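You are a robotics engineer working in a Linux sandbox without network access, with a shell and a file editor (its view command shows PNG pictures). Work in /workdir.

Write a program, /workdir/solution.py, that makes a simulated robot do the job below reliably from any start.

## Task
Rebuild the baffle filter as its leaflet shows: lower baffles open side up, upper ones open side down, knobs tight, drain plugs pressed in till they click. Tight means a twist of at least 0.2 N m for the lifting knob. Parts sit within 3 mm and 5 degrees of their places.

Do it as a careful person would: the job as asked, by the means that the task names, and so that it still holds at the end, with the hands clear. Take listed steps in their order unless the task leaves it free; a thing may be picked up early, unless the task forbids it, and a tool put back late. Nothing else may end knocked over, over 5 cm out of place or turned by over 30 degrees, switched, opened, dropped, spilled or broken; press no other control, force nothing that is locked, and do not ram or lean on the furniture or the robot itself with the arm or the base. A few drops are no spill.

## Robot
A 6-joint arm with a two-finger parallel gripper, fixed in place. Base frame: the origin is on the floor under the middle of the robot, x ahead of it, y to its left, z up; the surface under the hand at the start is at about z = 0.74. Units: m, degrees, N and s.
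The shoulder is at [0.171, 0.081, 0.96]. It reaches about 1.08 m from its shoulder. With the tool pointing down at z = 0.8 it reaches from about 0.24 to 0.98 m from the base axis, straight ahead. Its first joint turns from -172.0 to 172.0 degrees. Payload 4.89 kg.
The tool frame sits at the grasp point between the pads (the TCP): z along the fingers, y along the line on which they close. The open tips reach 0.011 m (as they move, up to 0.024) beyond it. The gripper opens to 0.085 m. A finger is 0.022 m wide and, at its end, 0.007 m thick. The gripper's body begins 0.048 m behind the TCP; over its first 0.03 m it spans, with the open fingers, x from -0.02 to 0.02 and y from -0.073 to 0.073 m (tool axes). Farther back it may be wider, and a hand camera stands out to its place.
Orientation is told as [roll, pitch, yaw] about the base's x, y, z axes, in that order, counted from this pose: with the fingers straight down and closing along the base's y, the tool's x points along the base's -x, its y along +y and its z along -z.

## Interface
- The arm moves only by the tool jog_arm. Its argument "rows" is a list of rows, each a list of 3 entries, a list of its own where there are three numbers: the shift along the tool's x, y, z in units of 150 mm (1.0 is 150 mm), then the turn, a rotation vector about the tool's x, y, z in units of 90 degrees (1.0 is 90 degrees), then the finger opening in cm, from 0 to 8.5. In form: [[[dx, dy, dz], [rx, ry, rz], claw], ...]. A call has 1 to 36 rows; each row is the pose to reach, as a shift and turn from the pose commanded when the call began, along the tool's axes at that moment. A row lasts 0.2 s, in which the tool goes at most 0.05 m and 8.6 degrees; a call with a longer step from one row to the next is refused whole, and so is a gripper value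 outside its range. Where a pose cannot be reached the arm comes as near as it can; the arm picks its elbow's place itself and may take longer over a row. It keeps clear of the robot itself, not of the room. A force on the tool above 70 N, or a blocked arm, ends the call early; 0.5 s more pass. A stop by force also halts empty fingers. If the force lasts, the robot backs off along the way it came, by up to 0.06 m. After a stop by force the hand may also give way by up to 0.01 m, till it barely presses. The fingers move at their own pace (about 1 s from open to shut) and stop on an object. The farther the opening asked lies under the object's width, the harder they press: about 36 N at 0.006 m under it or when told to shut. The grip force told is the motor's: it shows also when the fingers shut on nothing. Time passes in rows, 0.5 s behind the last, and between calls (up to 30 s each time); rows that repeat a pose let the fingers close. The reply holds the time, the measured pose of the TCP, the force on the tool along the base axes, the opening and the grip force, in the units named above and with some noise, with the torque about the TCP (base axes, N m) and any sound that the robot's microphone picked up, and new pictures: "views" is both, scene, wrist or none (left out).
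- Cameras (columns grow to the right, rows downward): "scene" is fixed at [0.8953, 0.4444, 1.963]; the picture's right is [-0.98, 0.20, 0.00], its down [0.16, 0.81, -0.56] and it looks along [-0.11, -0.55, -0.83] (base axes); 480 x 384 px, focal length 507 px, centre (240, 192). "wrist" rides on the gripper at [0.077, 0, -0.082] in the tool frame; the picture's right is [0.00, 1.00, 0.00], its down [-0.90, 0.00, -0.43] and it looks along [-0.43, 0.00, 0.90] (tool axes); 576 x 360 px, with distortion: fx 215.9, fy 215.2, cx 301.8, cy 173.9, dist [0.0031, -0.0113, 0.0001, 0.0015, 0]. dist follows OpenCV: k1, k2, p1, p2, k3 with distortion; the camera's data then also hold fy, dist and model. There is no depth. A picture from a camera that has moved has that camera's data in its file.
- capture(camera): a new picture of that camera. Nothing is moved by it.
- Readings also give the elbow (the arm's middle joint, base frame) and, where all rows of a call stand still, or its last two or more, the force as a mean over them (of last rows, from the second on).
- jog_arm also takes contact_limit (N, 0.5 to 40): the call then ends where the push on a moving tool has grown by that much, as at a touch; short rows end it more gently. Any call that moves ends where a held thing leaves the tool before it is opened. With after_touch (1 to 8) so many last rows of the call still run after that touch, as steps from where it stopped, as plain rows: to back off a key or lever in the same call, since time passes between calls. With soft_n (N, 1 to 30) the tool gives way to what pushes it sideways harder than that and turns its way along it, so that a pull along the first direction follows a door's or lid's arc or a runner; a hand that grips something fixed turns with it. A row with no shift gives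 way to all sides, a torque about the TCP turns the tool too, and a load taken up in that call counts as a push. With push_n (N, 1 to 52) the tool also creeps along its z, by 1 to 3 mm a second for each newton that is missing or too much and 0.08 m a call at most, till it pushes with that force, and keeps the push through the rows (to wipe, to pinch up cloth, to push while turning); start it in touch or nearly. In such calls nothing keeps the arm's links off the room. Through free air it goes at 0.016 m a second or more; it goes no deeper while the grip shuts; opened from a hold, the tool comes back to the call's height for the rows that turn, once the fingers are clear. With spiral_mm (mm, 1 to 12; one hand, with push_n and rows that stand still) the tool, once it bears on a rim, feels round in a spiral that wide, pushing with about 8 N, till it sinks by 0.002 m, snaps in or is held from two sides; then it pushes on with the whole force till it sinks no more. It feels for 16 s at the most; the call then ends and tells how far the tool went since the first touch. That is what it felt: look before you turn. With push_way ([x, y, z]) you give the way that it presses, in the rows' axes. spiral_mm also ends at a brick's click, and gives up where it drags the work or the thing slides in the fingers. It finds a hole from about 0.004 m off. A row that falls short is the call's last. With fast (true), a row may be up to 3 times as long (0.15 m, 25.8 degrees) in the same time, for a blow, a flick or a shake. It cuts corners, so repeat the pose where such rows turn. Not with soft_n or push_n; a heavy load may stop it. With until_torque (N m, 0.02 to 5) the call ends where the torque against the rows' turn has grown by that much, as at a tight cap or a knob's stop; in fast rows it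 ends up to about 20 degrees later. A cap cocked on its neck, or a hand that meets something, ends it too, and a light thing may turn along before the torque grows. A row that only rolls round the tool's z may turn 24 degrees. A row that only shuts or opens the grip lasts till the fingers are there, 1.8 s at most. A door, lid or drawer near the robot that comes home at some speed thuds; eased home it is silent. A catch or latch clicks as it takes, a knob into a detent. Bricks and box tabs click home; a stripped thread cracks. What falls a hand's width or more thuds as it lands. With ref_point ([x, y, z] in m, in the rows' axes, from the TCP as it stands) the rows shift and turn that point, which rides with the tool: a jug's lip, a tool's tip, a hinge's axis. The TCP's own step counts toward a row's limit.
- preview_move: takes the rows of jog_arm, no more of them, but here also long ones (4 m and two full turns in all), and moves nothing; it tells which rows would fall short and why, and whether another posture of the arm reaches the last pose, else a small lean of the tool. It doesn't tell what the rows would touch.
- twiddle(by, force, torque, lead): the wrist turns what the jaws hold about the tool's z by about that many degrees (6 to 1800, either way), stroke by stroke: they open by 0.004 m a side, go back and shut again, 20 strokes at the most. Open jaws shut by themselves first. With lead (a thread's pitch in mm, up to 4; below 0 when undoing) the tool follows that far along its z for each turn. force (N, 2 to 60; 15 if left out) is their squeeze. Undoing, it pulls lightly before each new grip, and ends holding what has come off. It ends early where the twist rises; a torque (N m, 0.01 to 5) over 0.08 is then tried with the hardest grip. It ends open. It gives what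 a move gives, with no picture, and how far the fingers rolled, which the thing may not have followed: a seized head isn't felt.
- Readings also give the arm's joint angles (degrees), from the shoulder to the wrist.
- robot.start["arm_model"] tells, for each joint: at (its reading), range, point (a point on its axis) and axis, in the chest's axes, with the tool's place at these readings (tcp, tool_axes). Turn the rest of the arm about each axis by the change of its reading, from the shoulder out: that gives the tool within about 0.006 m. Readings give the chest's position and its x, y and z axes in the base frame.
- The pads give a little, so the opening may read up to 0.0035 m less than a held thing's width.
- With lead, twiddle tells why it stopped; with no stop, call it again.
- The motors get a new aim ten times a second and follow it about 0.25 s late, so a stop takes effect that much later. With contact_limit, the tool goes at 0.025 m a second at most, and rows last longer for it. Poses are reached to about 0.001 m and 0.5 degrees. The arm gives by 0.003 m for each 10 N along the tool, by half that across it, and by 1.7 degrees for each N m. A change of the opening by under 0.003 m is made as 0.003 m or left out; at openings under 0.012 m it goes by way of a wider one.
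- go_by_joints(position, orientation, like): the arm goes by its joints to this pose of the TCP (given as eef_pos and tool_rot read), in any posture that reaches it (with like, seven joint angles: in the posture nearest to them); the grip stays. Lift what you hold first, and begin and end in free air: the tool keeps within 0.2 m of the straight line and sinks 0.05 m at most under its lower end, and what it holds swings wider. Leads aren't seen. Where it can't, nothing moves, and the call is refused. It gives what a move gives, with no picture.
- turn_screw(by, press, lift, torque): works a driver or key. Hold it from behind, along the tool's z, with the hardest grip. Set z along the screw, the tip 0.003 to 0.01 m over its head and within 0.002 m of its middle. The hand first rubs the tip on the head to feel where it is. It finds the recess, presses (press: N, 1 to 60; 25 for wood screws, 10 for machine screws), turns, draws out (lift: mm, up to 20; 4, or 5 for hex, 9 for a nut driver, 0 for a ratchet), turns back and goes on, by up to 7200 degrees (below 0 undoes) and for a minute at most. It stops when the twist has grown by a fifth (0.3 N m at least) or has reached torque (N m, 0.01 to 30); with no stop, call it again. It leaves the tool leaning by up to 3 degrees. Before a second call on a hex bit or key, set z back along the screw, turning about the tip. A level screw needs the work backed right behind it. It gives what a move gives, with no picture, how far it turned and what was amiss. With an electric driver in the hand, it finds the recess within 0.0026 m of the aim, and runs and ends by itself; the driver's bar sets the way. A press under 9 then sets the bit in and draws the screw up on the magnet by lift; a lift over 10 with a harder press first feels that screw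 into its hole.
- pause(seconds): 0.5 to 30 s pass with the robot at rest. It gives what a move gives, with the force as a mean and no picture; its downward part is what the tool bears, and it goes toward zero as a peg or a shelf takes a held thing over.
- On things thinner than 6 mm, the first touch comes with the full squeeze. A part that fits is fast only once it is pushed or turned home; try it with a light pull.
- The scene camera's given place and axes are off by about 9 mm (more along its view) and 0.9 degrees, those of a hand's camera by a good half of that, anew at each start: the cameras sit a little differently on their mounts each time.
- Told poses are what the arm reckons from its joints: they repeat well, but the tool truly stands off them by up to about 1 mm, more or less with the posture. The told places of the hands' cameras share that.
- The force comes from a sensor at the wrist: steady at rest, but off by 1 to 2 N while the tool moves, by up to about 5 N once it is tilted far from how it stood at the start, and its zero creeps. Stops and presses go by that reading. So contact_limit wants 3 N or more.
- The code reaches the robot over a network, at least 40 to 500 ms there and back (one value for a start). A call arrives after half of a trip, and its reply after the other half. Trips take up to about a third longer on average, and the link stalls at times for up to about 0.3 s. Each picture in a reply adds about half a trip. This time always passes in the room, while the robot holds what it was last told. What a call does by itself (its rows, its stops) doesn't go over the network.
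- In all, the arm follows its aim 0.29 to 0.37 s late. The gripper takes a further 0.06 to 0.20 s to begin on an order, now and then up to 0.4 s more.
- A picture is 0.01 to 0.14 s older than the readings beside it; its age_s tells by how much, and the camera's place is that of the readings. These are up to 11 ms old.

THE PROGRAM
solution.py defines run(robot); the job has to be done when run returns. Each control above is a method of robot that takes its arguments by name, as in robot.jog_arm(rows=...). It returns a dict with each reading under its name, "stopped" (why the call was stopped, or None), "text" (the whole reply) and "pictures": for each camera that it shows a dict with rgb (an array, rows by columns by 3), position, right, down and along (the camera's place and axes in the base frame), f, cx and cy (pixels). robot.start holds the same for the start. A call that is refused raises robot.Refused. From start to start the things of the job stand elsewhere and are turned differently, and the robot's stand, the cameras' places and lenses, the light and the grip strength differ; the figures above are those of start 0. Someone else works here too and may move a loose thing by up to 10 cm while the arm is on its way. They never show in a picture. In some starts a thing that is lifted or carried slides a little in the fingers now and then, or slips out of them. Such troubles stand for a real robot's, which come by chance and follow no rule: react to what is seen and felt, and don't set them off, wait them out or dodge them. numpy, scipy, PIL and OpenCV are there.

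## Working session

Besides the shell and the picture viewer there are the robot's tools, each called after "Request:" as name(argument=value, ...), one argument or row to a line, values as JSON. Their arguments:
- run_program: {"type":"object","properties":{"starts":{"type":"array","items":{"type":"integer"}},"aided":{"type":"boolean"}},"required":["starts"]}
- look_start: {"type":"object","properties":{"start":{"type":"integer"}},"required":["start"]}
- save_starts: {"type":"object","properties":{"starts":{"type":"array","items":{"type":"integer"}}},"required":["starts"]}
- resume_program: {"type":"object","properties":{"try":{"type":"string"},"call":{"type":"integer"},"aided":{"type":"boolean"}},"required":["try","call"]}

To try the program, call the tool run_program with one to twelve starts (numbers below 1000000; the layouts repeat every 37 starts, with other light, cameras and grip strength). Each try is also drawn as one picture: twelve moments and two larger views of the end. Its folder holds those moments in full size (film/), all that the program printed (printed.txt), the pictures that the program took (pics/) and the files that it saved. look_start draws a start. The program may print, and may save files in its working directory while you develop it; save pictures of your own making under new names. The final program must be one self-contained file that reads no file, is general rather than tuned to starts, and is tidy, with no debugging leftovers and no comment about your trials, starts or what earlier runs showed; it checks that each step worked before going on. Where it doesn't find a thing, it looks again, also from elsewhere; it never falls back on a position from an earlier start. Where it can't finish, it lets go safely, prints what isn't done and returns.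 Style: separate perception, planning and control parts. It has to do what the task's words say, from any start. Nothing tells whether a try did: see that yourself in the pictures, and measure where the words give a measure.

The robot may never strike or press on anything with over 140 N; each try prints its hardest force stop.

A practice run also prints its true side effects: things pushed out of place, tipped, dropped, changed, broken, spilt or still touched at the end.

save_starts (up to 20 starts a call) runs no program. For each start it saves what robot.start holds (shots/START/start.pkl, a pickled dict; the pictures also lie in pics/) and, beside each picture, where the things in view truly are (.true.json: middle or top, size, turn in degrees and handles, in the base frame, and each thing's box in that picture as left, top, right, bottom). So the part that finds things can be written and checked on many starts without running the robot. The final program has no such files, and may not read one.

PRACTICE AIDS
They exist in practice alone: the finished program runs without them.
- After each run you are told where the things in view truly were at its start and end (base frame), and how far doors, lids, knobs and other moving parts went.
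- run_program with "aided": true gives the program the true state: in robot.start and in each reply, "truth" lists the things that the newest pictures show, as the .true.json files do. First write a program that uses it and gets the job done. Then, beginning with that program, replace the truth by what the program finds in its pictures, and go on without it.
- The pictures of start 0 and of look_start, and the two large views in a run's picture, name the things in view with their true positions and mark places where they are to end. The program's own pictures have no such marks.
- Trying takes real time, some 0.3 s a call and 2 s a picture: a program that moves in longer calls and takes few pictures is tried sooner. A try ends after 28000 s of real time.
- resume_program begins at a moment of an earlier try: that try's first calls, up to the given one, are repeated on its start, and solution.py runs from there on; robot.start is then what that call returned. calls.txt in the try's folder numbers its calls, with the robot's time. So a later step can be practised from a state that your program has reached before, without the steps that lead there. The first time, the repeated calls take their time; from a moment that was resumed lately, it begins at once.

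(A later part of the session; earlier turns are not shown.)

```bash
cd /workdir; cat src/g_space*
```

```text
# =====================================================================================
# Planning
# =====================================================================================

Posture = namedtuple("Posture", "reachable roll zero_roll joints")


class Kinematics:
    """The arm's posture for a tool pose: three parallel joints, a wrist set off to the side, a roll joint."""

    SIDE_OFFSET, WRIST_LINK, HAND_LENGTH = 0.134, 0.100, 0.242
    SPAN = (0.25, 0.808)
    ROLL_LIMIT = 170

    def __init__(self, start):
        self.shoulder = np.add(start["chest position"], start["arm_model"]["point"][0])

    def posture(self, tools, slack=0):
        """Whether the poses can be reached, their last joint's angle and zero, and the wrist joints' places.

        With slack 1 the margins of reach are given up, as is fine for poses that are only passed through.
        """
        along, tool_x = tools[..., :3, 2], tools[..., :3, 0]
        wrist = tools[..., :3, 3] - self.HAND_LENGTH * along - self.shoulder
        radius = np.hypot(wrist[..., 0], wrist[..., 1])
        base = np.arctan2(wrist[..., 1], wrist[..., 0]) - np.arcsin(self.SIDE_OFFSET / np.maximum(radius, 0.15))
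        side = np.stack([-np.sin(base), np.cos(base), np.zeros_like(base)], -1)
        zero_roll = unit(np.cross(side, along))
        link = wrist + self.WRIST_LINK * zero_roll
        forearm = link - self.SIDE_OFFSET * side
        span = np.linalg.norm(forearm, axis=-1)
        roll = np.degrees(np.arctan2(dot(np.cross(zero_roll, tool_x), along), dot(zero_roll, tool_x)))
        reachable = ((span > self.SPAN[0]) & (span < self.SPAN[1] + 6 * MM * slack) & (radius > 0.38 - 0.08 * slack)
                     & (np.abs(roll) < self.ROLL_LIMIT + 4 * slack) & (np.abs(dot(side, along)) < 0.9))
        return Posture(reachable, roll, zero_roll, np.stack([wrist, link, forearm], -2) + self.shoulder)

    def blend(self, start, goal, fractions):
        """Poses on the straight way between two, turned so that the last joint never passes its stop."""
        fractions = np.asarray(fractions)[:, None]
        tools = start + fractions[..., None] * (goal - start)
        along = tools[:, :3, 2] = unit(tools[:, :3, 2])
        first, last = self.posture(np.stack([start, goal])).roll
        roll, zero = np.radians(first + fractions * (last - first)), self.posture(tools).zero_roll
        tools[:, :3, 0] = zero * np.cos(roll) + np.cross(along, zero) * np.sin(roll)
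        tools[:, :3, 1] = np.cross(along, tools[:, :3, 0])
        return tools

    def radius(self, positions):
        return np.linalg.norm((positions - self.shoulder)[..., :2], axis=-1)


def surface_points(solids, spacing):
    """Points along the edges and the face diagonals of convex solids (mm in, metres out)."""
    points = []
    for corners in map(np.asarray, solids):
        for i, j in {tuple(sorted(pair)) for face in ConvexHull(corners).simplices for pair in zip(face, np.roll(face, 1))}:
            count = int(np.linalg.norm(corners[i] - corners[j]) / spacing) + 2
            points.append(np.linspace(corners[i], corners[j], count))
    points = np.vstack(points)
    return points[np.unique(np.round(points / (spacing / 2)), axis=0, return_index=True)[1]] * MM


@lru_cache(maxsize=None)
def hand_points(opening_mm):
    """Points on the fingertips and on the rest of the hand, in the tool's axes."""
    fingers = finger_solids(opening_mm * MM)
    tips = surface_points(fingers[:4], 4)
    tips = np.vstack([tips[tips[:, 2] > tip_depth(opening_mm * MM) - 30 * MM], np.vstack(fingers[:2]) * MM])
    return tips, surface_points(fingers[4:] + PALM + KNUCKLES + HAND_CAMERA + HAND_BLOCK, 24)


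JOINT_BALL = 0.068 * unit(np.array([p for p in product((-1, 0, 1), (-1, 0, 1), (-1, 0)) if any(p)], float))


class Terrain:
    """The height of everything that the arm can run into, on a millimetre grid over the bench."""

    CORNER, CELLS = np.array([-0.50, -0.70]), (950, 1450)

    def __init__(self, bench, things):
        self.bench, self.into_bench = bench, inverse(bench)
        layer = np.full(self.CELLS, -MAT_THICKNESS, np.float32)
        solids = [carry(self.into_bench @ thing.pose, corners)
                  for thing in (Thing(MAT, bench), *things) for corners in thing.shape.corners]
        for corners in sorted(solids, key=lambda corners: corners[:, 2].max()):
            outline = np.round((corners[:, 1::-1] - self.CORNER[::-1]) / MM).astype(np.int32)
            cv2.fillConvexPoly(layer, cv2.convexHull(outline), float(corners[:, 2].max()))
        self.heights = np.maximum(layer, self.room())

    @classmethod
    @lru_cache(maxsize=None)
    def room(cls):
        """Table, leaflet and walls."""
        x, y = (cls.CORNER[k] + np.arange(cls.CELLS[k]) * MM for k in (0, 1))
        x, y = x[:, None], y[None]
        leaflet = np.clip((x - LEAFLET_FOOT) * LEAFLET_SLOPE, 0, 0.275) * (np.abs(y) < LEAFLET_SIDE)
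        return np.where((x > BACK_WALL) | (y < RIGHT_WALL), 3.0, leaflet - MAT_THICKNESS).astype(np.float32)

    @cached_property
    def tight(self):
        return cv2.dilate(self.heights, np.ones((3, 3), np.uint8))

    @cached_property
    def wide(self):
        return cv2.dilate(self.heights, np.ones((19, 19), np.uint8))

    @cached_property
    def room_around(self):
        """Each cell's distance from the nearest thing, step or table edge."""
        level = self.heights[::3, ::3]
        steps = cv2.morphologyEx(level, cv2.MORPH_GRADIENT, np.ones((3, 3), np.uint8)) > MM
        free = (level < MM) & ~steps
        free[:int((TABLE_FRONT - self.CORNER[0]) / MM / 3)] = False
        free[:, int((TABLE_LEFT - self.CORNER[1]) / MM / 3):] = False
        room = cv2.distanceTransform(free.astype(np.uint8), cv2.DIST_L2, 3) * 3 * MM
        return room.repeat(3, 0).repeat(3, 1)

    def read(self, grid, points):
        """A grid's values under points given in the bench's axes."""
        i, j = (np.clip(((points[..., k] - self.CORNER[k]) / MM + 0.5).astype(int), 0, self.CELLS[k] - 1) for k in (0, 1))
        return grid[i, j]

    def under(self, grid, points):
        return self.read(grid, carry(self.into_bench, points))

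    def height_under(self, points):
        return self.under(self.heights, points) + self.bench[2, 3]

    def gap(self, grid, poses, points, floor=-1.0):
        """For each pose, the least height of its points over a grid."""
        poses = self.into_bench @ poses
        placed = points @ poses[:, :3, :3].transpose(0, 2, 1) + poses[:, None, :3, 3]
        return (placed[..., 2] - np.maximum(self.read(grid, placed), floor)).min(1)


class Space:
    """Where the arm can be, and how it gets there. With a margin under 1 the hand may brush things."""

    TRAVEL_GAP = 14 * MM
    UNSEEN = 20 * MM    # on its way the hand stays over anything this high that may have been put down

    def __init__(self, kinematics, terrain, margin=1):
        self.kinematics, self.terrain = kinematics, terrain
        self.tip_gap, self.bulk_gap = 1.2 * MM * margin, 4 * MM * margin

    def joint_gap(self, posture):
        balls = make_pose(posture.joints.reshape(-1, 3))
        return self.terrain.gap(self.terrain.wide, balls, JOINT_BALL).reshape(-1, 3).min(1)

    def fits(self, tools, openings):
        """Which tool poses can be reached without touching anything, at each of the given openings."""
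        terrain = self.terrain
        posture = self.kinematics.posture(tools)
        good = posture.reachable & (self.joint_gap(posture) > self.bulk_gap)
        for opening in openings:
            tip_points, bulk_points = hand_points(round(opening / MM))
            good[good] = terrain.gap(terrain.tight, tools[good], tip_points) > self.tip_gap
            good[good] = terrain.gap(terrain.wide, tools[good], bulk_points) > self.bulk_gap
        return good

    def shortfall(self, tools, width):
        """How far each pose has to be raised for the fingertips to clear, shut on a part and opened from it."""
        gaps = [self.terrain.gap(self.terrain.tight, tools, hand_points(round(opening / MM))[0])
                for opening in (width, release_opening(width))]
        return np.maximum(self.tip_gap + 0.01 * MM - np.min(gaps, axis=0), 0)

    def lift_needed(self, tools, opening, load=()):
        """How far each pose has to be raised to be safe for travel."""
        points = np.vstack([*hand_points(round(opening / MM)), *load])
        gaps = self.terrain.gap(self.terrain.wide, tools, points, floor=self.UNSEEN)
        return np.maximum(self.TRAVEL_GAP - np.minimum(gaps, self.joint_gap(self.kinematics.posture(tools))), 0)

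    def arch(self, start, goal, opening, load):
        """The straight way between two poses, bent up over what lies between; None if that fails.

        The way may begin too near to a wall or to the end of the arm's reach, as long as it leaves at once.
        """
        fractions = np.linspace(0, 1, 49)
        tools = self.kinematics.blend(start, goal, fractions)
        lift, leaving = self.lift_needed(tools, opening, load), fractions < 0.08
        lift[leaving & (lift > 0.2)] = 0
        if lift.max() > 0.2:
            return None
        corners = np.r_[np.c_[fractions, lift], [(0, -1), (1, -1)]]
        top = np.sort([i for i in ConvexHull(corners).vertices if i < len(lift)])
        tools[:, 2, 3] += np.interp(fractions, fractions[top], lift[top])
        return tools if self.kinematics.posture(tools[~leaving], slack=1).reachable.all() else None

    def route(self, start, goal, opening, load=()):
        """Legs of poses that lead clear of everything from start to goal; near a wall by way of the middle."""
        arches = [self.arch(start, goal, opening, load)]
        if arches[0] is None:
            middle = carry(self.terrain.bench, (-0.1, 0, 0.16))
            stops = [start, *(self.upright_at(middle, pose) for pose in (start, goal)), goal]
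            arches = [self.arch(a, b, opening, load) for a, b in zip(stops, stops[1:])]
            if any(arch is None for arch in arches):
                return None
        legs, here = [], start
        for arch in arches:
            legs += [np.stack([here, arch[0]]), arch]
            here = arch[-1]
        return legs + [np.stack([here, goal])]

    def upright_at(self, position, like):
        """The pose at a position with the fingers down and the last joint as in another pose."""
        upright = make_pose(position) @ FINGERS_DOWN
        return upright @ spin("z", self.kinematics.posture(like).roll - self.kinematics.posture(upright).roll)

    def viewpoint(self, points, lens, start, yaws=range(0, 360, 15), tried=()):
        """A free tool pose from which the hand's camera sees the points whole, steeply and from near by.

        `lens` is a view taken with the tool at the origin; `tried` are camera places to keep away from.
        """
        middle = points.mean(0)
        axes = np.array([spin("z", yaw) @ FINGERS_DOWN @ spin("y", pitch) for yaw in yaws for pitch in range(0, 49, 12)])
        rays = unit(np.array([(0, row, 1) for row in (-0.4, -0.25, -0.1)])) @ lens.camera[:3, :3].T
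        aims = (lens.eye + np.multiply.outer((0.17, 0.21, 0.25, 0.3, 0.35, 0.41), rays)).reshape(-1, 3)
        tools = (shift(*middle) @ axes[:, None] @ make_pose(-aims)).reshape(-1, 4, 4)
        local = (points - tools[:, None, :3, 3]) @ tools[:, :3, :3]
        missed = 1 - lens.sample(lens.clear, lens.project(local)).mean(1)
        sights = (tools @ lens.camera)[:, :3, 3] - middle
        turn = self.kinematics.posture(tools).roll - self.kinematics.posture(start).roll
        costs = (40 * missed + np.linalg.norm(sights, axis=1) / 0.06 + (angle_between(sights, UP) / 20) ** 2
                 + np.abs(turn) / 120 + distance(tools, start) / 0.5)
        for eye in tried:
            costs += 10 * (angle_between(sights, eye - middle) < 22)
        for chunk in np.array_split(tools[np.argsort(costs)], 20):
            chunk = chunk[self.fits(chunk, [FULLY_OPEN])]
            for tool in chunk[self.lift_needed(chunk, FULLY_OPEN) == 0][:3]:
                if self.route(start, tool, FULLY_OPEN) is not None:
                    return tool
        return None
```

```bash
cd /workdir; cat src/h_moves* src/m_control*
```

```text
# A place in the frame for one part. `poses` are the part's equivalent poses there, in the frame's axes.
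# It is lined up `hover` above them, comes to rest `rest` above them, and may be let go `drop` higher still.
# A part that is stopped more than `play` above its rest has missed the seat.
# In a picture of the filled seat, the part's edges show better by `lead` than those that it should hide.
Seat = namedtuple("Seat", "name kind poses hover play rest drop lead")


def seat_at(name, kind, place, orientation, turns, hover, play, rest=0, drop=0, lead=0.15):
    poses = shift(*np.multiply(place, MM)) @ spin("z", np.array(turns, float)) @ orientation
    return Seat(name, kind, poses, hover * MM, play * MM, rest * MM, drop * MM, lead)


ANY_TURN = range(0, 360, 15)
SEATS = (
    [seat_at(f"lower baffle {k + 1}", BAFFLE, (46 * k - 115, 0, 13), np.eye(4), (90, 270), 48, 6, drop=12)
     for k in range(6)]
    + [seat_at(f"upper baffle {k + 1}", BAFFLE, (46 * k - 92, 0, 21), spin("x", 180), (90, 270), 40, 3.5, lead=0.5)
       for k in range(5)]
    + [seat_at(f"keeper bar {k + 1}", BAR, (0, 86.3 * side, 33.4), np.eye(4), [90 - 90 * side], 28, 5, lead=0.25)
       for k, side in enumerate((1, -1))]
    + [seat_at(f"knob {k + 1}", KNOB, (0, 94 * side, 56.8), np.eye(4), ANY_TURN, 18, 2.5, rest=5.6)
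       for k, side in enumerate((1, -1))]
    + [seat_at(f"drain plug {k + 1}", PLUG, (147.4 * side, 0, 28.1), np.eye(4), ANY_TURN, 25, 2.3, rest=5.5)
       for k, side in enumerate((1, -1))])

LEAN_AT_SEAT = {BAFFLE: 13, BAR: 13, KNOB: 4, PLUG: 36}
BITE = {BAFFLE: 3.5 * MM, BAR: 4 * MM, KNOB: 5.5 * MM, PLUG: 3.5 * MM}    # from a grip's middle to the fingertips
EMPTY = 0.7 * MM    # jaws that shut further than this hold nothing
PLUG_TOP = 6.1 * MM
THREAD_PITCH = 1 * MM
TIGHT = 0.3    # N m; the leaflet asks for at least 0.2
LOOK_BACK = 65 * MM    # how far behind a grasp the hand stops for a last look

# A way to close the jaws on a part: a pose with y across the grip, its width, and the tool's allowed rolls.
Grip = namedtuple("Grip", "pose width rolls cost")

# A tool pose with the opening to come in with, and the part's pose in the tool's axes once the jaws are shut.
Grasp = namedtuple("Grasp", "tool opening width held cost")

# Taking a part to a tool pose, at its seat or (seat is None) at a free spot.
Move = namedtuple("Move", "part grasp tool seat cost")


def grip_pose(middle, across, inward=-UP):
    inward = unit(inward - across * dot(inward, across))
    return make_pose(middle, np.c_[np.cross(across, inward), across, inward])


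def grips_on(part):
    """Across the head or end to end for a round part; across a long one, or on one wall of a trough."""
    size, (_, y, z) = part.shape.size, part.pose[:3, :3].T
    if part.kind.round:
        if abs(z[2]) > 0.9:
            return [Grip(grip_pose(part.position, unit(np.cross(z, way[:3, 0]))), size[0], [0], 0)
                    for way in spin("z", range(0, 180, 15))]
        across = [Grip(grip_pose(part.position + z * higher * MM, unit(np.cross(z, UP))), size[0], range(-30, 31, 15), higher / 4)
                  for higher in (0, 1.5)]
        return [*across, Grip(grip_pose(part.position - z * 4.5 * MM, z), size[2], [0, 12, -12], 4)]
    if abs(z[2]) < 0.5:
        return []
    up, grips = z * np.sign(z[2]), []
    for along in np.array([0, 10, -10, 25, -25, 45, -45]) * MM:
        middle = carry(part.pose, (along, 0, 0)) + up * (size[2] / 2 - BITE[part.kind])
        grips.append(Grip(grip_pose(middle, y, -up), size[1], [0, 10, -10], 0))
        if part.kind is BAFFLE and z[2] > 0:
            grips += [Grip(grip_pose(middle + y * side, y, -up), 1.3 * MM, range(-48, 49, 8), 4)
                      for side in (14.35 * MM, -14.35 * MM)]
    return grips


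def grasps_on(part):
    """Every grasp worth trying, as stacks, whatever is in the way."""
    pitches = [0, 12, -12, 24, -24, 36, -33] + ([48, 57, 60] if part.kind.round else [])
    stacks = []
    for grip in grips_on(part):
        asides = (0, 5.5, -5.5) if part.kind.round else [0]
        choices = product((0, 180), grip.rolls, pitches, asides, (0, 1.5, 3), (16, 10, 7))
        flip, roll, pitch, aside, shallow, room = np.array(list(choices)).T
        corner = -np.sign(pitch) * np.minimum(np.abs(pitch) / 9, 5.5)
        pad = np.clip(corner + aside, -5.5, 5.5) * MM
        hand = spin("y", pitch) @ shift(-pad, 0, BITE[part.kind] - tip_depth(grip.width))
        deeper = 0 if part.kind.round else grip.width / 2 * np.sin(np.radians(np.abs(roll)))
        start = grip.pose @ shift(z=deeper - shallow * MM) @ spin("z", flip)
        tool, held = start @ spin("x", roll) @ hand, inverse(start @ hand) @ part.pose
        cost = (grip.cost + np.abs(roll) / 10 + np.abs(pitch) / 30 + np.abs(aside) / 5 + shallow / 1.5 + (16 - room) / 5
                + angle_between(tool[:, :3, 2], -UP) / 30)
        if not part.kind.round:
            under_camera = part.shape.size[0] / 2 + held[:, 0, 3] - 0.075
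            cost += np.abs(held[:, 0, 3]) / 0.05 + np.abs(under_camera) / 0.03
        opening = np.maximum(grip.width + room * MM, 12.5 * MM)
        stacks.append(Grasp(tool, opening, np.full(len(tool), grip.width), held, cost))
    return Grasp(*map(np.concatenate, zip(*stacks))) if stacks else None


def release_opening(width):
    return max(width + 7 * MM, 12.5 * MM)


def tool_for(goal, held, kind, tool):
    """The tool pose nearest to `tool` that brings a held part to one of the goal's equivalent poses."""
    now = tool @ held
    if kind.round:
        return make_pose(goal[0, :3, 3], aligning(now[:3, 2], goal[0, :3, 2]) @ now[:3, :3]) @ inverse(held)
    return goal[turn_between(goal, now).argmin()] @ inverse(held)


class Planner:
    """Chooses how a part gets to its seat: straight there, or first to a free spot where it lies better."""

    def __init__(self, kinematics, stock, start, failures=(), margin=1):
        self.kinematics, self.stock, self.start, self.failures = kinematics, stock, start, failures
        self.crowded = Space(kinematics, stock.terrain(), margin)
        self.without = lru_cache(lambda part: Space(kinematics, stock.terrain(without=part), margin))

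    def turning(self, tools, start):
        return np.abs(self.kinematics.posture(tools).roll - self.kinematics.posture(start).roll) / 240

    def free_grasps(self, part, free, crowded, wanted):
        """The wanted grasps that the hand can come to and shut in, the cheapest first."""
        every = grasps_on(part)
        if every is None:
            return
        costs = every.cost + self.turning(every.tool, self.start) + distance(every.tool, self.start) / 0.6
        for failure in self.failures:
            costs += 3 * ((distance(every.tool, failure) < 6 * MM) & (turn_between(every.tool, failure) < 10))
        order = np.argsort(costs)
        order = order[(wanted(every.held) & self.kinematics.posture(every.tool).reachable)[order]]
        for chunk in np.array_split(order, len(order) // 60 + 1):
            good = np.zeros(len(chunk), bool)
            for opening, width in set(zip(every.opening[chunk], every.width[chunk])):
                alike = (every.opening[chunk] == opening) & (every.width[chunk] == width)
                tools = every.tool[chunk[alike]]
                checks = [free.fits(tools, [width]), crowded.fits(tools, [opening])]
                checks += [crowded.fits(tools @ shift(z=-back), [opening]) for back in (LOOK_BACK, LOOK_BACK / 2)]
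                good[alike] = np.all(checks, axis=0) & self.kinematics.posture(raised(tools, 0.04), slack=1).reachable
            for i in chunk[good]:
                yield Grasp(every.tool[i], every.opening[i], every.width[i], every.held[i], costs[i])

    def cheapest(self, part, grasps, space, seat, placings):
        """The best pairing of a grasp with one of its placings, which are (tool poses, costs)."""
        best, holds = None, Counter()
        for grasp in grasps:
            if best is not None and grasp.cost + 0.5 > best.cost or len(holds) > 120:
                break
            hold = tuple(np.round(grasp.held[:3, 2:] * (10, 500)).flat)
            holds[hold] += 1
            if holds[hold] > (1 if best is None else 4):
                continue
            tools, costs = placings(grasp)
            costs = costs + grasp.cost + self.turning(tools, grasp.tool) + angle_between(tools[:, :3, 2], -UP) / 30
            good = self.kinematics.posture(raised(tools, 0.05)).reachable
            good &= self.kinematics.posture(tools @ shift(z=-LOOK_BACK), slack=1).reachable
            good[good] = space.fits(tools[good], [grasp.width, release_opening(grasp.width)])
            if good.any() and (best is None or costs[good].min() < best.cost):
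                best = Move(part, grasp, tools[good][costs[good].argmin()], seat, costs[good].min())
        return best

    def to_seat(self, part, seat, free, crowded):
        goals = raised(self.stock.frame.pose @ seat.poses, seat.rest)
        upward = goals[0, 2, :3]

        def wanted(held):
            return angle_between(held[:, :3, :3] @ upward, -UP) <= LEAN_AT_SEAT[part.kind]

        def placings(grasp):
            tools = goals @ inverse(grasp.held)
            drops = np.minimum(free.shortfall(tools, grasp.width), seat.drop)
            return raised(tools, drops), drops / 0.01

        return self.cheapest(part, self.free_grasps(part, free, crowded, wanted), free, seat, placings)

    def resting_poses(self, part, way, terrain):
        """Poses, lying that way, on up to three level spots with room for the part and the hand."""
        grid = np.mgrid[TABLE_FRONT:BACK_WALL:0.02, RIGHT_WALL:TABLE_LEFT:0.02, 0:1].reshape(3, -1).T
        grid[:, 2] = terrain.read(terrain.heights, grid)
        turns, length = spin("z", range(0, 360, 30)), 0 if part.kind.round else part.shape.size[0]
        spine = np.multiply.outer(np.linspace(-length / 2, length / 2, 7), turns[:, :3, 0])
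        room = terrain.read(terrain.room_around, grid[:, None, None] + spine).min(1) - (0.04 if part.kind.round else 0.028)
        spots = carry(terrain.bench, grid)
        costs = (np.linalg.norm(spots - part.position, axis=1) / 0.25 - np.minimum(room.max(1), 0.05) / 0.015
                 + (np.abs(self.kinematics.radius(spots) - 0.62) / 0.13) ** 2 - 2 * grid[:, 2] / MAT_THICKNESS)
        chosen = []
        for i in np.argsort(costs):
            if len(chosen) < 3 and room[i].max() > 0 and all(np.linalg.norm(grid[i] - grid[j]) > 0.12 for j in chosen):
                chosen.append(i)
        height = -(part.shape.points @ way[2, :3]).min()
        return [terrain.bench @ shift(*grid[i] + UP * height) @ turn @ way for i in chosen for turn in turns[room[i] > 0]]

    def to_spot(self, part, goals, free, grasps=None, drop=0):
        """A move that lets the part go at most `drop` over one of these poses; a round part may be spun about its axis."""
        if not goals:
            return None
        goals, upward = np.array(goals), goals[0][2, :3]
        rolls_over = part.kind.round and abs(upward[2]) < 0.5

        def spins(held):
            """The turn about its axis that leaves a lying part with the tool above it."""
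            if not rolls_over:
                return np.broadcast_to(np.eye(4), held.shape)
            back = -held[..., 2, :3]
            return spin("z", np.degrees(np.arctan2(upward[1], upward[0]) - np.arctan2(back[..., 1], back[..., 0])))

        def wanted(held):
            return angle_between((held @ inverse(spins(held)))[:, :3, :3] @ upward, -UP) <= 46

        def placings(grasp):
            tools = goals @ spins(grasp.held) @ inverse(grasp.held)
            drops = np.minimum(free.shortfall(tools, grasp.width), drop) if drop else np.zeros(len(tools))
            return raised(tools, drops), np.arange(len(goals)) / len(goals) + drops / 0.003

        return self.cheapest(part, grasps or self.free_grasps(part, free, self.crowded, wanted), free, None, placings)

    def staged(self, part, seat):
        """A move to a free spot that brings the part nearer to a pose from which it can be seated."""
        free = self.without(part)
        if not part.kind.round:
            return self.to_spot(part, self.resting_poses(part, make_pose(axes=seat.poses[0, :3, :3]), free.terrain), free)
        lying = self.resting_poses(part, spin("y", 90), free.terrain)
        if part.kind is KNOB:
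            upright = self.resting_poses(part, np.eye(4), free.terrain)
            move = self.to_spot(part, upright, free)
            if move is not None:
                return move
            handy = [pose for pose in lying[:12] if self.to_spot(replace(part, pose=pose), upright, free)]
        else:
            onward = [(self.to_seat(replace(part, pose=pose), seat, free, free), pose) for pose in lying[:24]]
            onward = sorted((each for each in onward if each[0] is not None), key=lambda each: each[0].cost)
            handy = [pose for _, pose in onward]
        return self.to_spot(part, handy, free) or self.to_spot(part, lying, free)

    def put_away(self, part, grasp):
        """A move that sets a part that is in the jaws down on a free spot, the way up that it nearest has."""
        now = replace(part, pose=grasp.tool @ grasp.held)
        ways = [np.eye(4), spin("x", 180)] + ([spin("y", 90)] if part.kind.round else [])
        as_it_is = spin("z", -heading(now.pose)) @ make_pose(axes=now.pose[:3, :3])
        for way in (min(ways, key=lambda way: abs(way[2, 2] - now.pose[2, 2])), as_it_is):
            move = self.to_spot(now, self.resting_poses(now, way, self.crowded.terrain), self.crowded, [grasp], 15 * MM)
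            if move is not None:
                return move
        return None

    def plan(self, parts, seat):
        """The next move toward filling a seat with one of these parts, or None."""
        parts = sorted(parts, key=lambda part: self.kinematics.radius(part.position))
        moves = []
        for part in parts:
            move = self.to_seat(part, seat, self.without(part), self.crowded)
            if move is not None:
                moves.append(move)
                if move.cost < 3:
                    break
        for part in parts:
            moves = moves or [move for move in [self.staged(part, seat)] if move is not None]
        return min(moves, key=lambda move: move.cost, default=None)


def next_move(kinematics, stock, start, failures, parts, seat):
    """The planner's move, with smaller margins only where none is found otherwise."""
    moves = (Planner(kinematics, stock, start, failures, margin).plan(parts, seat) for margin in (1, 0, -1.5))
    return next((move for move in moves if move is not None), None)


# =====================================================================================
# Control
# =====================================================================================

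class Interrupted(Exception):
    """A move ended before its goal."""


def paced(poses, stride, turn, eased=False):
    """One pose a row along a chain of poses, at a mean stride and turn for each row."""
    efforts = np.maximum(distance(poses[:-1], poses[1:]) / stride, turn_between(poses[:-1], poses[1:]) / turn)
    marks = np.r_[0, np.cumsum(efforts + 1e-9)]
    if marks[-1] < 0.004:
        return []
    count = int(np.ceil(marks[-1]))
    shares = np.arange(1, count + 1) / count
    if eased:
        shares = shares * shares * (3 - 2 * shares)
    rows = []
    for place in np.interp(shares * marks[-1], marks, np.arange(len(poses))):
        i = min(int(place), len(poses) - 2)
        rows.append(nudged(poses[i], step_between(poses[i], poses[i + 1]) * (place - i)))
    return rows


class Arm:
    """Sends poses to the robot and keeps track of the pose last commanded."""

    def __init__(self, robot):
        self.robot, self.reading = robot, robot.start
        self.aim, self.opening = self.tool, min(robot.start["gripper_width"], FULLY_OPEN)

    @property
    def tool(self):
        return tool_pose(self.reading)

    @property
    def width(self):
        return self.reading["gripper_width"]

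    @property
    def roll(self):
        return self.reading["joint angles"][-1]

    def jog(self, rows, **options):
        """One call; rows are (shift, rotation vector, opening) from the commanded pose, in the tool's axes."""
        table = [[[float(x) / 0.15 for x in move], [float(x) / 90 for x in turn], float(opening) * 100]
                 for move, turn, opening in rows]
        self.reading = self.robot.jog_arm(rows=table, **options)
        move, turn, self.opening = rows[-1]
        self.aim = self.aim @ make_pose(move, Rotation.from_rotvec(turn, degrees=True).as_matrix())
        if not self.reading["stopped"] and "out of reach" in self.reading["text"]:
            self.reading = {**self.reading, "stopped": "the arm fell short"}
        if self.reading["stopped"]:
            self.aim = self.tool
        return self.reading

    def follow(self, steps, picture=False, **options):
        """Go through (pose, opening) steps, a row each. Tells why it stopped early, or None."""
        steps = list(steps) + [steps[-1]] * (2 if picture else 0)
        while steps:
            rows, into_tool = [], inverse(self.aim)
            while steps and len(rows) < 36 and (not rows or turn_between(self.aim, steps[0][0]) < 150):
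                pose, opening = steps.pop(0)
                local = into_tool @ pose
                rows.append((local[:3, 3], Rotation.from_matrix(local[:3, :3]).as_rotvec(degrees=True), opening))
            views = {"views": "wrist"} if picture and not steps else {}
            if self.jog(rows, **options, **views)["stopped"]:
                return self.reading["stopped"]
        return None

    def travel(self, legs, opening=None, picture=False):
        """Go along legs through free air; the fingers change to the opening on the way."""
        opening = self.opening if opening is None else opening
        poses = [pose for leg in legs for pose in paced(leg, 0.05, 14, eased=True)] or [legs[-1][-1]]
        stop = self.follow([(pose, opening) for pose in poses], picture, fast=True)
        if stop:
            raise Interrupted(stop)
        self.true_up()

    def true_up(self):
        """In free air, draw the reckoned aim toward the measured pose; all the way if it is turned noticeably."""
        turn = 1 if turn_between(self.aim, self.tool) > 0.7 else 0.3
        self.aim = nudged(self.aim, step_between(self.aim, self.tool) * (0.8, 0.8, 0.8, turn, turn, turn))

    def line(self, poses, stride, opening=None):
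        """Steps along straight lines from the commanded pose through the given ones."""
        opening = self.opening if opening is None else opening
        legs = [paced(np.stack(pair), stride, 6) for pair in zip([self.aim, *poses], poses)]
        return [(pose, opening) for leg in legs for pose in leg] or [(poses[-1], opening)]

    def feel(self, poses, force):
        """Creep through the poses till something pushes back; tells whether it did."""
        return self.follow(self.line(poses, 5 * MM), contact_limit=force) is not None

    def lift(self, height):
        self.follow(self.line([raised(self.aim, height)], 0.02))

    def grip(self, opening):
        self.follow([(self.aim, opening)])
        return self.width

    def hold_still(self):
        """Stand still for a picture."""
        if self.follow([(self.aim, self.opening)], picture=True):
            self.follow([(self.aim, self.opening)], picture=True)

    def wind(self, to_roll, opening, advance=0.0, **options):
        """Roll the tool about its z till the last joint reads this angle. Tells why it stopped early, or None."""
        angle = to_roll - self.roll
        shares = np.linspace(0, 1, int(abs(angle) / 23.5) + 2)
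        rows = [((0, 0, advance * angle / 360 * share), (0, 0, angle * share), opening) for share in shares]
        return self.jog(rows if opening != self.opening else rows[1:], **options)["stopped"]

    def twist(self, degrees):
        """Turn the tool a little about its z; gives the torque that resists the turn."""
        self.jog([((0, 0, 0), (0, 0, degrees), self.opening)])
        return -self.tool[:3, 2] @ self.reading["torque"]

    def press(self, *forces, **options):
        """Press straight down with these forces in turn and ease off again. Tells whether anything was heard."""
        still, down = [((0, 0, 0), (0, 0, 0), self.opening)], [float(x) for x in -self.tool[2, :3]]
        heard = False
        for force in forces:
            heard |= "heard" in self.jog(still * 14, push_n=force, push_way=down, **options)
            if self.reading["stopped"]:
                break
        else:
            self.jog(still * 6, push_n=1, push_way=down)
        self.aim = self.tool
        return heard
```

```bash
cd /workdir; cat src/t_job*
```

```text
# =====================================================================================
# Job
# =====================================================================================

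class Setback(Exception):
    """A step did not work and may be tried again."""


class Blocked(Setback):
    """A part does not go into its seat."""


class NoWay(Setback):
    """The arm cannot get from where it is to where it should go."""


class Stuck(Exception):
    """The job cannot go on."""


# Stretches of the bench (x range, y range) that the hand's camera takes in at one look.
USUAL_PLACES = [((-0.22, 0.27), (0.18, 0.48)), ((0.03, 0.2), (-0.18, 0.18)),
                ((-0.25, 0.25), (-0.42, -0.15)), ((-0.3, 0.33), (-0.6, -0.38))]
OTHER_PLACES = [((0.1, 0.35), (-0.55, -0.22)), ((-0.42, -0.15), (-0.58, -0.2)), ((-0.42, -0.15), (-0.2, 0.2)),
                ((-0.42, -0.15), (0.2, 0.58)), ((-0.2, 0.15), (0.4, 0.6)), ((0.1, 0.35), (0.22, 0.58)),
                ((-0.2, 0.08), (-0.24, 0.24))]


class Scout:
    """Takes the hand about the bench and keeps the stock up to date from what its camera sees."""

    def __init__(self, robot):
        self.robot, self.arm = robot, Arm(robot)
        self.camera, self.kinematics = WristCamera(robot.start), Kinematics(robot.start)
        self.stock = None
        self.eyes = defaultdict(list)

    def space(self, margin=1):
        return Space(self.kinematics, self.stock.terrain(), margin)

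    def view(self):
        return self.camera.view(self.arm.reading)

    def travel(self, goal, opening=None, load=(), space=None, picture=False):
        width = self.arm.width if opening is None else max(opening, self.arm.width)
        legs = (space or self.space()).route(self.arm.aim, goal, width, load)
        if legs is None:
            self.arm.lift(0.03)
            inward = unit((self.stock.frame.position - self.arm.aim[:3, 3]) * (1, 1, 0)) if self.stock else UP
            self.arm.feel([shift(*inward * 0.04) @ self.arm.aim], 10)
            raise NoWay("there is no free way")
        self.arm.travel(legs, opening, picture)

    def go(self, goal, opening=None, load=(), space=None):
        """Travel to a pose and give the view from there."""
        self.travel(goal, opening, load, space, picture=True)
        return self.view()

    def look_at(self, points, space=None, **wishes):
        """A view of the points, or None if the camera cannot get to see them."""
        space = space or self.space()
        goal = space.viewpoint(points, self.camera.lens, self.arm.aim, **wishes)
        return None if goal is None else self.go(goal, FULLY_OPEN, space=space)

    def look_over(self, place):
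        """A view of a stretch of the bench, each time from another side."""
        view = self.look_at(carry(self.stock.bench, level_grid(*place)), tried=self.eyes[place])
        if view is not None:
            self.eyes[place].append(view.eye)
        return view

    def find_bench(self):
        picture = self.robot.start["pictures"]["scene"]
        for _ in range(3):
            bench = find_bench([View(picture, told_camera(picture))], shift(0.55, 0, TABLE_HEIGHT + MAT_THICKNESS),
                               (0.7, 1.1), range(0, 180, 3))
            if bench is not None:
                return bench
            self.arm.travel([np.stack([self.arm.aim, raised(self.arm.aim, 0.05) @ shift(x=0.08)])])
            picture = self.robot.capture(camera="scene")["pictures"]["scene"]
        raise Stuck("the mat is not in sight")

    def find_frame(self, bench):
        """Look at the frame from several sides, which also shows how the camera sits. Gives its pose and the views."""
        space, views, sightings = Space(self.kinematics, Terrain(bench, [])), [], []
        over_frame = bench @ shift(x=-0.065)
        for count, side in enumerate((None, 90, 0, -90, -45, 45, 0, 90, 0, -90)):
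            outline = carry(over_frame, level_grid((-0.11, 0.11), (-0.17, 0.17)))
            view = self.view() if side is None else self.look_at(outline, space, yaws=[heading(bench) + side])
            sighting = None if view is None else find_frame(view, bench)
            if sighting is not None:
                views, sightings = [*views[-3:], view], [*sightings[-3:], sighting]
                over_frame = sighting @ spin("z", 90)
            if len(views) >= 3 and count % 3 == 0:
                frame = self.camera.calibrate(views, sightings)
                if frame is not None:
                    return frame, views
        raise Stuck("the frame is not found")

    def survey(self):
        bench = self.find_bench()
        frame, frame_views = self.find_frame(bench)
        self.stock = Stock(bench, frame)
        views = [view for view in map(self.look_over, USUAL_PLACES[::-1]) if view is not None]
        closer = find_bench(frame_views + views, bench, (0.3, 0.56), np.arange(-4, 4.1, 0.5))
        self.stock.bench = bench if closer is None else closer
        for view in sorted(views, key=lambda view: abs(carry(inverse(bench), view.eye)[1])):
            self.stock.update(view)

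    def search(self, seat, near):
        """Look about, nearest places first, till a part for the seat turns up that was not known."""
        known = self.stock.suited(seat)
        for part in self.stock.loose:
            if part.kind is seat.kind:
                part.views = ()
        x, y, _ = carry(inverse(self.stock.bench), near)
        around = ((x - 0.13, min(x + 0.13, BACK_WALL)), (max(y - 0.13, RIGHT_WALL), y + 0.13))
        places = sorted(USUAL_PLACES + OTHER_PLACES, key=lambda place: np.linalg.norm(np.mean(place, 1) - (x, y)))
        for place in [around, *places]:
            with suppress(NoWay, Interrupted):
                view = self.look_over(place)
                if view is not None:
                    self.stock.update(view)
            if any(part not in known for part in self.stock.suited(seat)):
                return

    def inspect(self, seat, near, tried=()):
        """Look whether a part lies in the seat, or astray near a point. Gives the camera's place."""
        stock, (x, y, _) = self.stock, carry(inverse(self.stock.bench), near)
        view = self.look_at(carry(stock.bench, level_grid((x - 0.11, x + 0.11), (y - 0.11, y + 0.11))), tried=tried)
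        if view is None:
            return near
        if not stock.track_frame(view) and in_sight(view, stock.frame) > 0.25:
            self.refind_frame()
        if stock.track_frame(view) and stock.shows_filled([view], seat):
            stock.filled.append(seat)
        else:
            count = stock.count(seat.kind)
            stock.update(view)
            if stock.count(seat.kind) <= count:
                stock.find_stray(seat.kind, view, near)
        return view.eye

    def retrieve(self, seat, near):
        """Find a part that was lost near a point: there from several sides, then on the frame, then anywhere."""
        count, eyes = self.stock.count(seat.kind), []
        for place in (near, near, self.stock.frame.position, near):
            eyes.append(self.inspect(seat, place, eyes))
            if self.stock.count(seat.kind) > count:
                return
        self.search(seat, near)

    def refind_frame(self, held=(), load=()):
        """Rise above the mat and look for the frame, which may have been moved."""
        space = self.space()
        for x, y in ((-0.15, 0), (-0.15, 0.1), (-0.15, -0.1), (-0.03, 0)):
            above = space.upright_at(carry(self.stock.bench, (x, y, 0.24)), self.arm.aim)
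            self.arm.lift(max(above[2, 3] - self.arm.aim[2, 3], 0))
            view = self.go(above, load=load)
            if self.stock.refind_frame(view, [Thing(part.shape, view.hand.pose @ part.pose) for part in held]):
                return


class Fitter:
    """Picks parts up and brings them to their seats."""

    TRIES = 10

    def __init__(self, scout):
        self.scout, self.arm, self.stock = scout, scout.arm, scout.stock
        self.failures, self.last_seen = [], {}
        self.counted = 0    # how many parts of the kind in work were known before the move
        self.held = self.grasp = None    # the part in the jaws, posed in the tool's axes, and how it was taken

    @property
    def load(self):
        return [carry(self.held.pose, self.held.shape.points[::5])]

    def plan(self, parts, seat):
        return next_move(self.scout.kinematics, self.stock, self.arm.aim, self.failures, parts, seat)

    def choose(self, seat):
        """The next move for a seat, with a stray part first; if no known part allows one, look for more."""
        strays = [part for part in self.stock.loose if part is self.stock.stray and part.kind is seat.kind]
        move = self.plan(strays, seat) or self.plan(self.stock.suited(seat), seat)
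        if move is None:
            self.scout.search(seat, self.last_seen.get(seat.kind, self.stock.frame.position))
            move = self.plan(self.stock.suited(seat), seat)
        if move is None:
            raise Setback(f"no {seat.kind.name} is found that the hand can take")
        self.counted = min(self.stock.count(seat.kind), seat.kind.count)
        return move

    def approach(self, move, seat):
        """Come up to the part and measure it from near by. Gives the move as it then has to be."""
        part = move.part
        for _ in range(4):
            self.last_seen[part.kind], self.grasp = part.position, move.grasp
            self.stock.update(self.scout.go(move.grasp.tool @ shift(z=-LOOK_BACK), move.grasp.opening), part)
            if part in self.stock.loose and not well_measured(part):
                view = self.scout.look_at(carry(part.pose, part.shape.points[::20]), tried=[part.views[0].eye])
                if view is not None:
                    self.stock.update(view, part)
            if part not in self.stock.loose or part not in (*self.stock.suited(seat), self.stock.stray):
                raise Setback(f"the {part.kind.name} is not as it was seen")
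            move = self.plan([part], seat)
            if move is None:
                raise Setback(f"the {part.kind.name} cannot be taken")
            behind = move.grasp.tool @ shift(z=-LOOK_BACK)
            if distance(behind, self.arm.aim) < 0.03 and turn_between(behind, self.arm.aim) < 20:
                return move
        self.scout.go(behind, move.grasp.opening)
        return move

    def pick(self, move):
        arm, grasp = self.arm, move.grasp
        behind = grasp.tool @ shift(z=-LOOK_BACK)
        if grasp.opening != arm.opening or distance(behind, arm.aim) > 4 * MM:
            arm.follow(arm.line([behind], 0.02, grasp.opening))
        if arm.feel([grasp.tool @ shift(z=-LOOK_BACK / 2), grasp.tool], 5):
            if distance(arm.tool, grasp.tool) > 3 * MM:
                self.failures.append(grasp.tool)
                arm.follow(arm.line([behind], 0.02))
                raise Setback(f"the fingers met something beside the {move.part.kind.name}")
            arm.lift(0.5 * MM)
        short = (inverse(arm.tool) @ grasp.tool)[:3, 3] * (1, 0, 1)
        arm.grip(0)
        if not self.grips(grasp):
            self.failures.append(grasp.tool)
            arm.grip(min(release_opening(arm.width), grasp.opening))
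            arm.follow(arm.line([behind], 0.02))
            raise Setback(f"the jaws missed the {move.part.kind.name}")
        self.stock.loose.remove(move.part)
        self.held, self.grasp = replace(move.part, pose=shift(*short) @ grasp.held), grasp
        if self.stock.may_be_caught(move.part) and not self.lift_out():
            self.let_go()
            raise Setback(f"the {move.part.kind.name} is stuck where it lies")

    def grips(self, grasp):
        fitting = max(grasp.width - 3.8 * MM, EMPTY) < self.arm.width < grasp.width + 2.5 * MM
        return fitting and self.arm.reading["grip_force"] > 5

    def bring(self, goal):
        """Carry the part to a tool pose and see how it sits in the jaws there. Gives the view, or None if it isn't seen."""
        view = self.scout.go(goal, load=self.load)
        pose, support = measure_held(view, self.held.kind, self.held.pose)
        if not self.grips(self.grasp) or support < 0.33:
            return None
        self.held.pose = pose
        return view

    def lift_out(self):
        """Lift the part a little with a light pull. Tells whether it came; if it is held fast the hand goes back."""
        start = self.arm.aim
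        fast = self.arm.feel([raised(start, 15 * MM)], 8) and self.grips(self.grasp)
        if fast:
            self.arm.feel([start], 12)
        return not fast

    def let_go(self):
        """Open the jaws and draw back. Gives the part where it was left and the view of it."""
        part, self.held = replace(self.held, pose=self.arm.tool @ self.held.pose, views=()), None
        self.last_seen[part.kind] = part.position
        return part, self.draw_back(release_opening(max(self.grasp.width, self.arm.width)))

    def draw_back(self, opening):
        """Open the jaws, wider if something stays caught between them, and back away. Gives the view from there."""
        arm = self.arm
        for opening in opening + np.array([0, 6, 12]) * MM:
            arm.grip(opening)
            if arm.reading["grip_force"] < 1.5:
                break
            arm.feel([raised(arm.aim, 3 * MM)], 8)
        away = [arm.aim @ shift(z=-12 * MM), arm.aim @ shift(z=-LOOK_BACK)]
        if arm.follow(arm.line(away[:1], 6 * MM) + [(pose, opening) for pose in paced(np.stack(away), 0.03, 6)], True):
            arm.hold_still()
        arm.true_up()
        return self.scout.view()

    def set_down(self, move):
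        """Put the part on a free spot and measure it there."""
        kind, place = self.held.kind, move.tool @ move.grasp.held
        self.bring(raised(move.tool, 25 * MM))
        goal = tool_for(place[None], self.held.pose, kind, move.tool)
        goal = goal if self.scout.kinematics.posture(goal, slack=1).reachable else move.tool
        self.arm.feel([raised(goal, 12 * MM), raised(goal, -4 * MM)], 4)
        part, view = self.let_go()
        self.stock.loose.append(part)
        self.stock.update(view, part)

    def line_up(self, seat, tool):
        """Hold the part over its seat and measure both. Gives the tool pose that brings it to rest there."""
        for _ in range(3):
            view = self.bring(raised(tool, seat.hover))
            if view is None:
                raise Setback(f"the {seat.kind.name} is not in the jaws as it was")
            found = self.stock.track_frame(view, [Thing(self.held.shape, view.hand.pose @ self.held.pose)])
            if not found:
                self.scout.refind_frame([self.held], self.load)
            tool = tool_for(raised(self.stock.frame.pose @ seat.poses, seat.rest), self.held.pose, seat.kind, tool)
            released = tool if seat.kind.round else raised(tool, seat.drop + 3.5 * MM)
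            if not self.scout.space(margin=0).fits(released[None], [self.grasp.width])[0]:
                raise Setback(f"the {seat.kind.name} cannot be seated as it is held")
            if found:
                return tool
        raise Setback("the frame cannot be measured")

    def lower(self, seat, tool, force):
        """Lower the part till it rests or the fingers have no more room. Tells whether it is in its seat by then."""
        arm, lowest = self.arm, -2.5 * MM
        if seat.drop:
            lowest = min(lowest + self.scout.space().shortfall(raised(tool, lowest)[None], self.grasp.width)[0], seat.drop)
        self.last_seen[seat.kind] = carry(tool, self.held.position)
        touched = arm.feel([raised(tool, seat.hover - 8 * MM), raised(tool, lowest)], force)
        if not self.grips(self.grasp):
            raise Setback(f"the {seat.kind.name} has left the jaws")
        if seat.kind.round:
            on_rim = arm.tool[2, 3] - tool[2, 3] > seat.play
            arm.press(9, **({"spiral_mm": 5} if on_rim else {}))
        is_in = arm.tool[2, 3] - tool[2, 3] < max(lowest + 2.5 * MM, seat.play)
        if is_in and touched and not seat.kind.round:
            arm.lift(0.6 * MM)
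        return is_in

    def insert(self, seat, tool):
        """Lower the part into its seat; after a miss, more firmly and a little to either side."""
        for force, aside in ((5, 0), (9, 0), (9, 0.6 * MM), (9, -0.6 * MM)):
            tool = self.line_up(seat, tool)
            beside = shift(*self.stock.frame.pose[:3, :2].sum(1) * aside) @ tool
            if self.lower(seat, beside, force) or not self.lift_out():
                return
        raise Blocked(f"the {seat.kind.name} does not go in")

    def confirm(self, shows, view, seat):
        """Whether a test of the seat holds, if not in this view then together with one from elsewhere."""
        if shows([view], seat):
            return True
        outline = carry(self.stock.frame.pose @ seat.poses[0], seat.kind.shape.points[::20])
        other = self.scout.look_at(outline, tried=[view.eye])
        return other is not None and self.stock.track_frame(other) and shows([other, view], seat)

    def place(self, move):
        """Put the part in the jaws into its seat and see that it stays there."""
        seat = move.seat
        self.insert(seat, move.tool)
        part, view = self.let_go()
        self.stock.track_frame(view, [part])
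        if not self.confirm(self.stock.shows_filled, view, seat):
            raise Setback(f"the {seat.kind.name} is not seen in its seat")
        self.stock.filled.append(seat)

    def come_over(self, seat, height, opening, roll):
        """Travel to just above the pose, fingers down, that has the fingertips this high over the seat. Gives that pose."""
        middle = carry(self.stock.frame.pose @ seat.poses[0], (0, 0, height + tip_depth(opening)))
        tools = make_pose(middle) @ spin("z", range(0, 360, 5)) @ FINGERS_DOWN
        postures = self.scout.kinematics.posture(tools)
        tool = tools[np.argmin(np.abs(postures.roll - roll) + 1000 * ~postures.reachable)]
        self.scout.travel(raised(tool, 25 * MM), opening)
        return tool

    def screw_on(self, seat):
        """Run the knob that stands on its stud down, stroke by stroke, and tighten it. Tells whether it got tight."""
        arm, width = self.arm, KNOB.shape.size[0]
        loose, tight = release_opening(width), False
        if not arm.feel([self.come_over(seat, seat.rest - BITE[KNOB], loose, -165)], 5):
            for _ in range(14):
                stopped = arm.wind(165, width - 4.4 * MM, advance=THREAD_PITCH, until_torque=0.15)
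                tight = bool(stopped) and arm.width > width - 3 * MM and self.tighten(loose)
                if tight:
                    break
                arm.wind(-165, loose)
        view = self.draw_back(loose)
        self.stock.track_frame(view)
        return tight and self.confirm(self.stock.shows_seated, view, seat)

    def tighten(self, loose):
        """Turn the knob on in small steps with a fresh, hard grip. Tells whether its twist rose to tight."""
        arm, twists = self.arm, [0]
        arm.grip(loose)
        if arm.roll > 60:
            arm.wind(60, loose)
        free = np.mean([arm.twist(0) for _ in range(2)])
        arm.grip(0)
        while arm.roll < 165 and np.mean(twists[-2:]) < TIGHT and (len(twists) < 8 or np.mean(twists[-4:]) > 0.06):
            twists.append(arm.twist(3) - free)
        return np.mean(twists[-2:]) >= TIGHT

    def press_home(self, seat):
        """Press the plug that stands in its socket with shut fingers. Tells whether it clicked down into its place."""
        arm = self.arm
        tool = self.come_over(seat, PLUG_TOP, 0, arm.roll)
        for force in (48, 52, 52):
            if not arm.feel([raised(tool, -4 * MM)], 4):
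                break
            clicked = arm.press(force / 2, force)
            height = arm.tool[2, 3] - tool[2, 3]
            arm.lift(10 * MM)
            if abs(height) < (3 * MM if clicked else 1.5 * MM):
                return True
        return False

    def make_fast(self, seat):
        """Tighten a knob or press a plug home."""
        if seat.kind.round and not (self.screw_on(seat) if seat.kind is KNOB else self.press_home(seat)):
            self.stock.filled.pop()
            raise Setback(f"the {seat.kind.name} does not get fast")

    def free_hand(self):
        """Rise, and put down whatever is still in the jaws."""
        arm = self.arm
        if self.held is not None and not self.lift_out():
            self.let_go()
        arm.lift(0.02)
        if self.held is not None and arm.grip(0) < EMPTY:
            stop, back = carry(arm.tool, self.held.position), self.last_seen[self.held.kind]
            self.last_seen[self.held.kind] = stop + (back - stop) * min(0.08 / np.linalg.norm(back - stop), 1)
            self.held = None
        if self.held is not None:
            grasp = self.grasp._replace(tool=arm.aim, held=self.held.pose)
            move = Planner(self.scout.kinematics, self.stock, arm.aim).put_away(self.held, grasp)
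            if move is None:
                raise Stuck(f"there is no room to put the {self.held.kind.name} down")
            self.set_down(move)

    def regroup(self, seat, setback):
        """After a setback: empty the hand, and find out where a part that is missed has got to."""
        if isinstance(setback, NoWay) and self.grasp is not None:
            self.failures.append(self.grasp.tool)
        self.free_hand()
        if self.stock.count(seat.kind) < self.counted:
            self.scout.retrieve(seat, self.last_seen[seat.kind])
        elif isinstance(setback, Blocked):
            self.scout.inspect(seat, (self.stock.frame.pose @ seat.poses[0])[:3, 3])
        self.counted = 0

    def fill(self, seat):
        """Go on, through setbacks, till a part sits fast in this seat."""
        setback = None
        for _ in range(self.TRIES):
            try:
                if setback is not None:
                    self.regroup(seat, setback)
                setback = None
                if not self.stock.holds(seat):
                    move = self.approach(self.choose(seat), seat)
                    self.pick(move)
                    self.set_down(move) if move.seat is None else self.place(move)
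                if self.stock.holds(seat):
                    self.counted = min(self.stock.count(seat.kind), seat.kind.count)
                    return self.make_fast(seat)
            except (Setback, Interrupted) as error:
                setback = error
                print(f"{seat.name}: {setback}")
        raise Stuck(setback or "it took too many moves")

    def review(self):
        """Stand back and look the filter over. Gives the knobs' and plugs' seats that are no longer seen filled."""
        self.arm.lift(0.04)
        view = self.scout.look_at(carry(self.stock.frame.pose, FRAME.points[::20]))
        if view is None or not self.stock.track_frame(view):
            raise Setback("the filter cannot be looked over")
        return [seat for seat in SEATS if seat.kind.round and not self.confirm(self.stock.shows_seated, view, seat)]


def run(robot):
    scout, fitter, to_do = Scout(robot), None, list(SEATS)
    try:
        scout.survey()
        fitter = Fitter(scout)
        while to_do:
            fitter.fill(to_do[0])
            to_do.pop(0)
        to_do = fitter.review()
    except (Stuck, Setback, Interrupted, robot.Refused) as trouble:
        print(f"Stopped: {trouble}.")
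        if fitter is not None:
            with suppress(Stuck, Setback, Interrupted, robot.Refused):
                fitter.free_hand()
        scout.arm.lift(0.08)
    print(f"Not done: {', '.join(seat.name for seat in to_do)}." if to_do else "The filter is rebuilt.")
```

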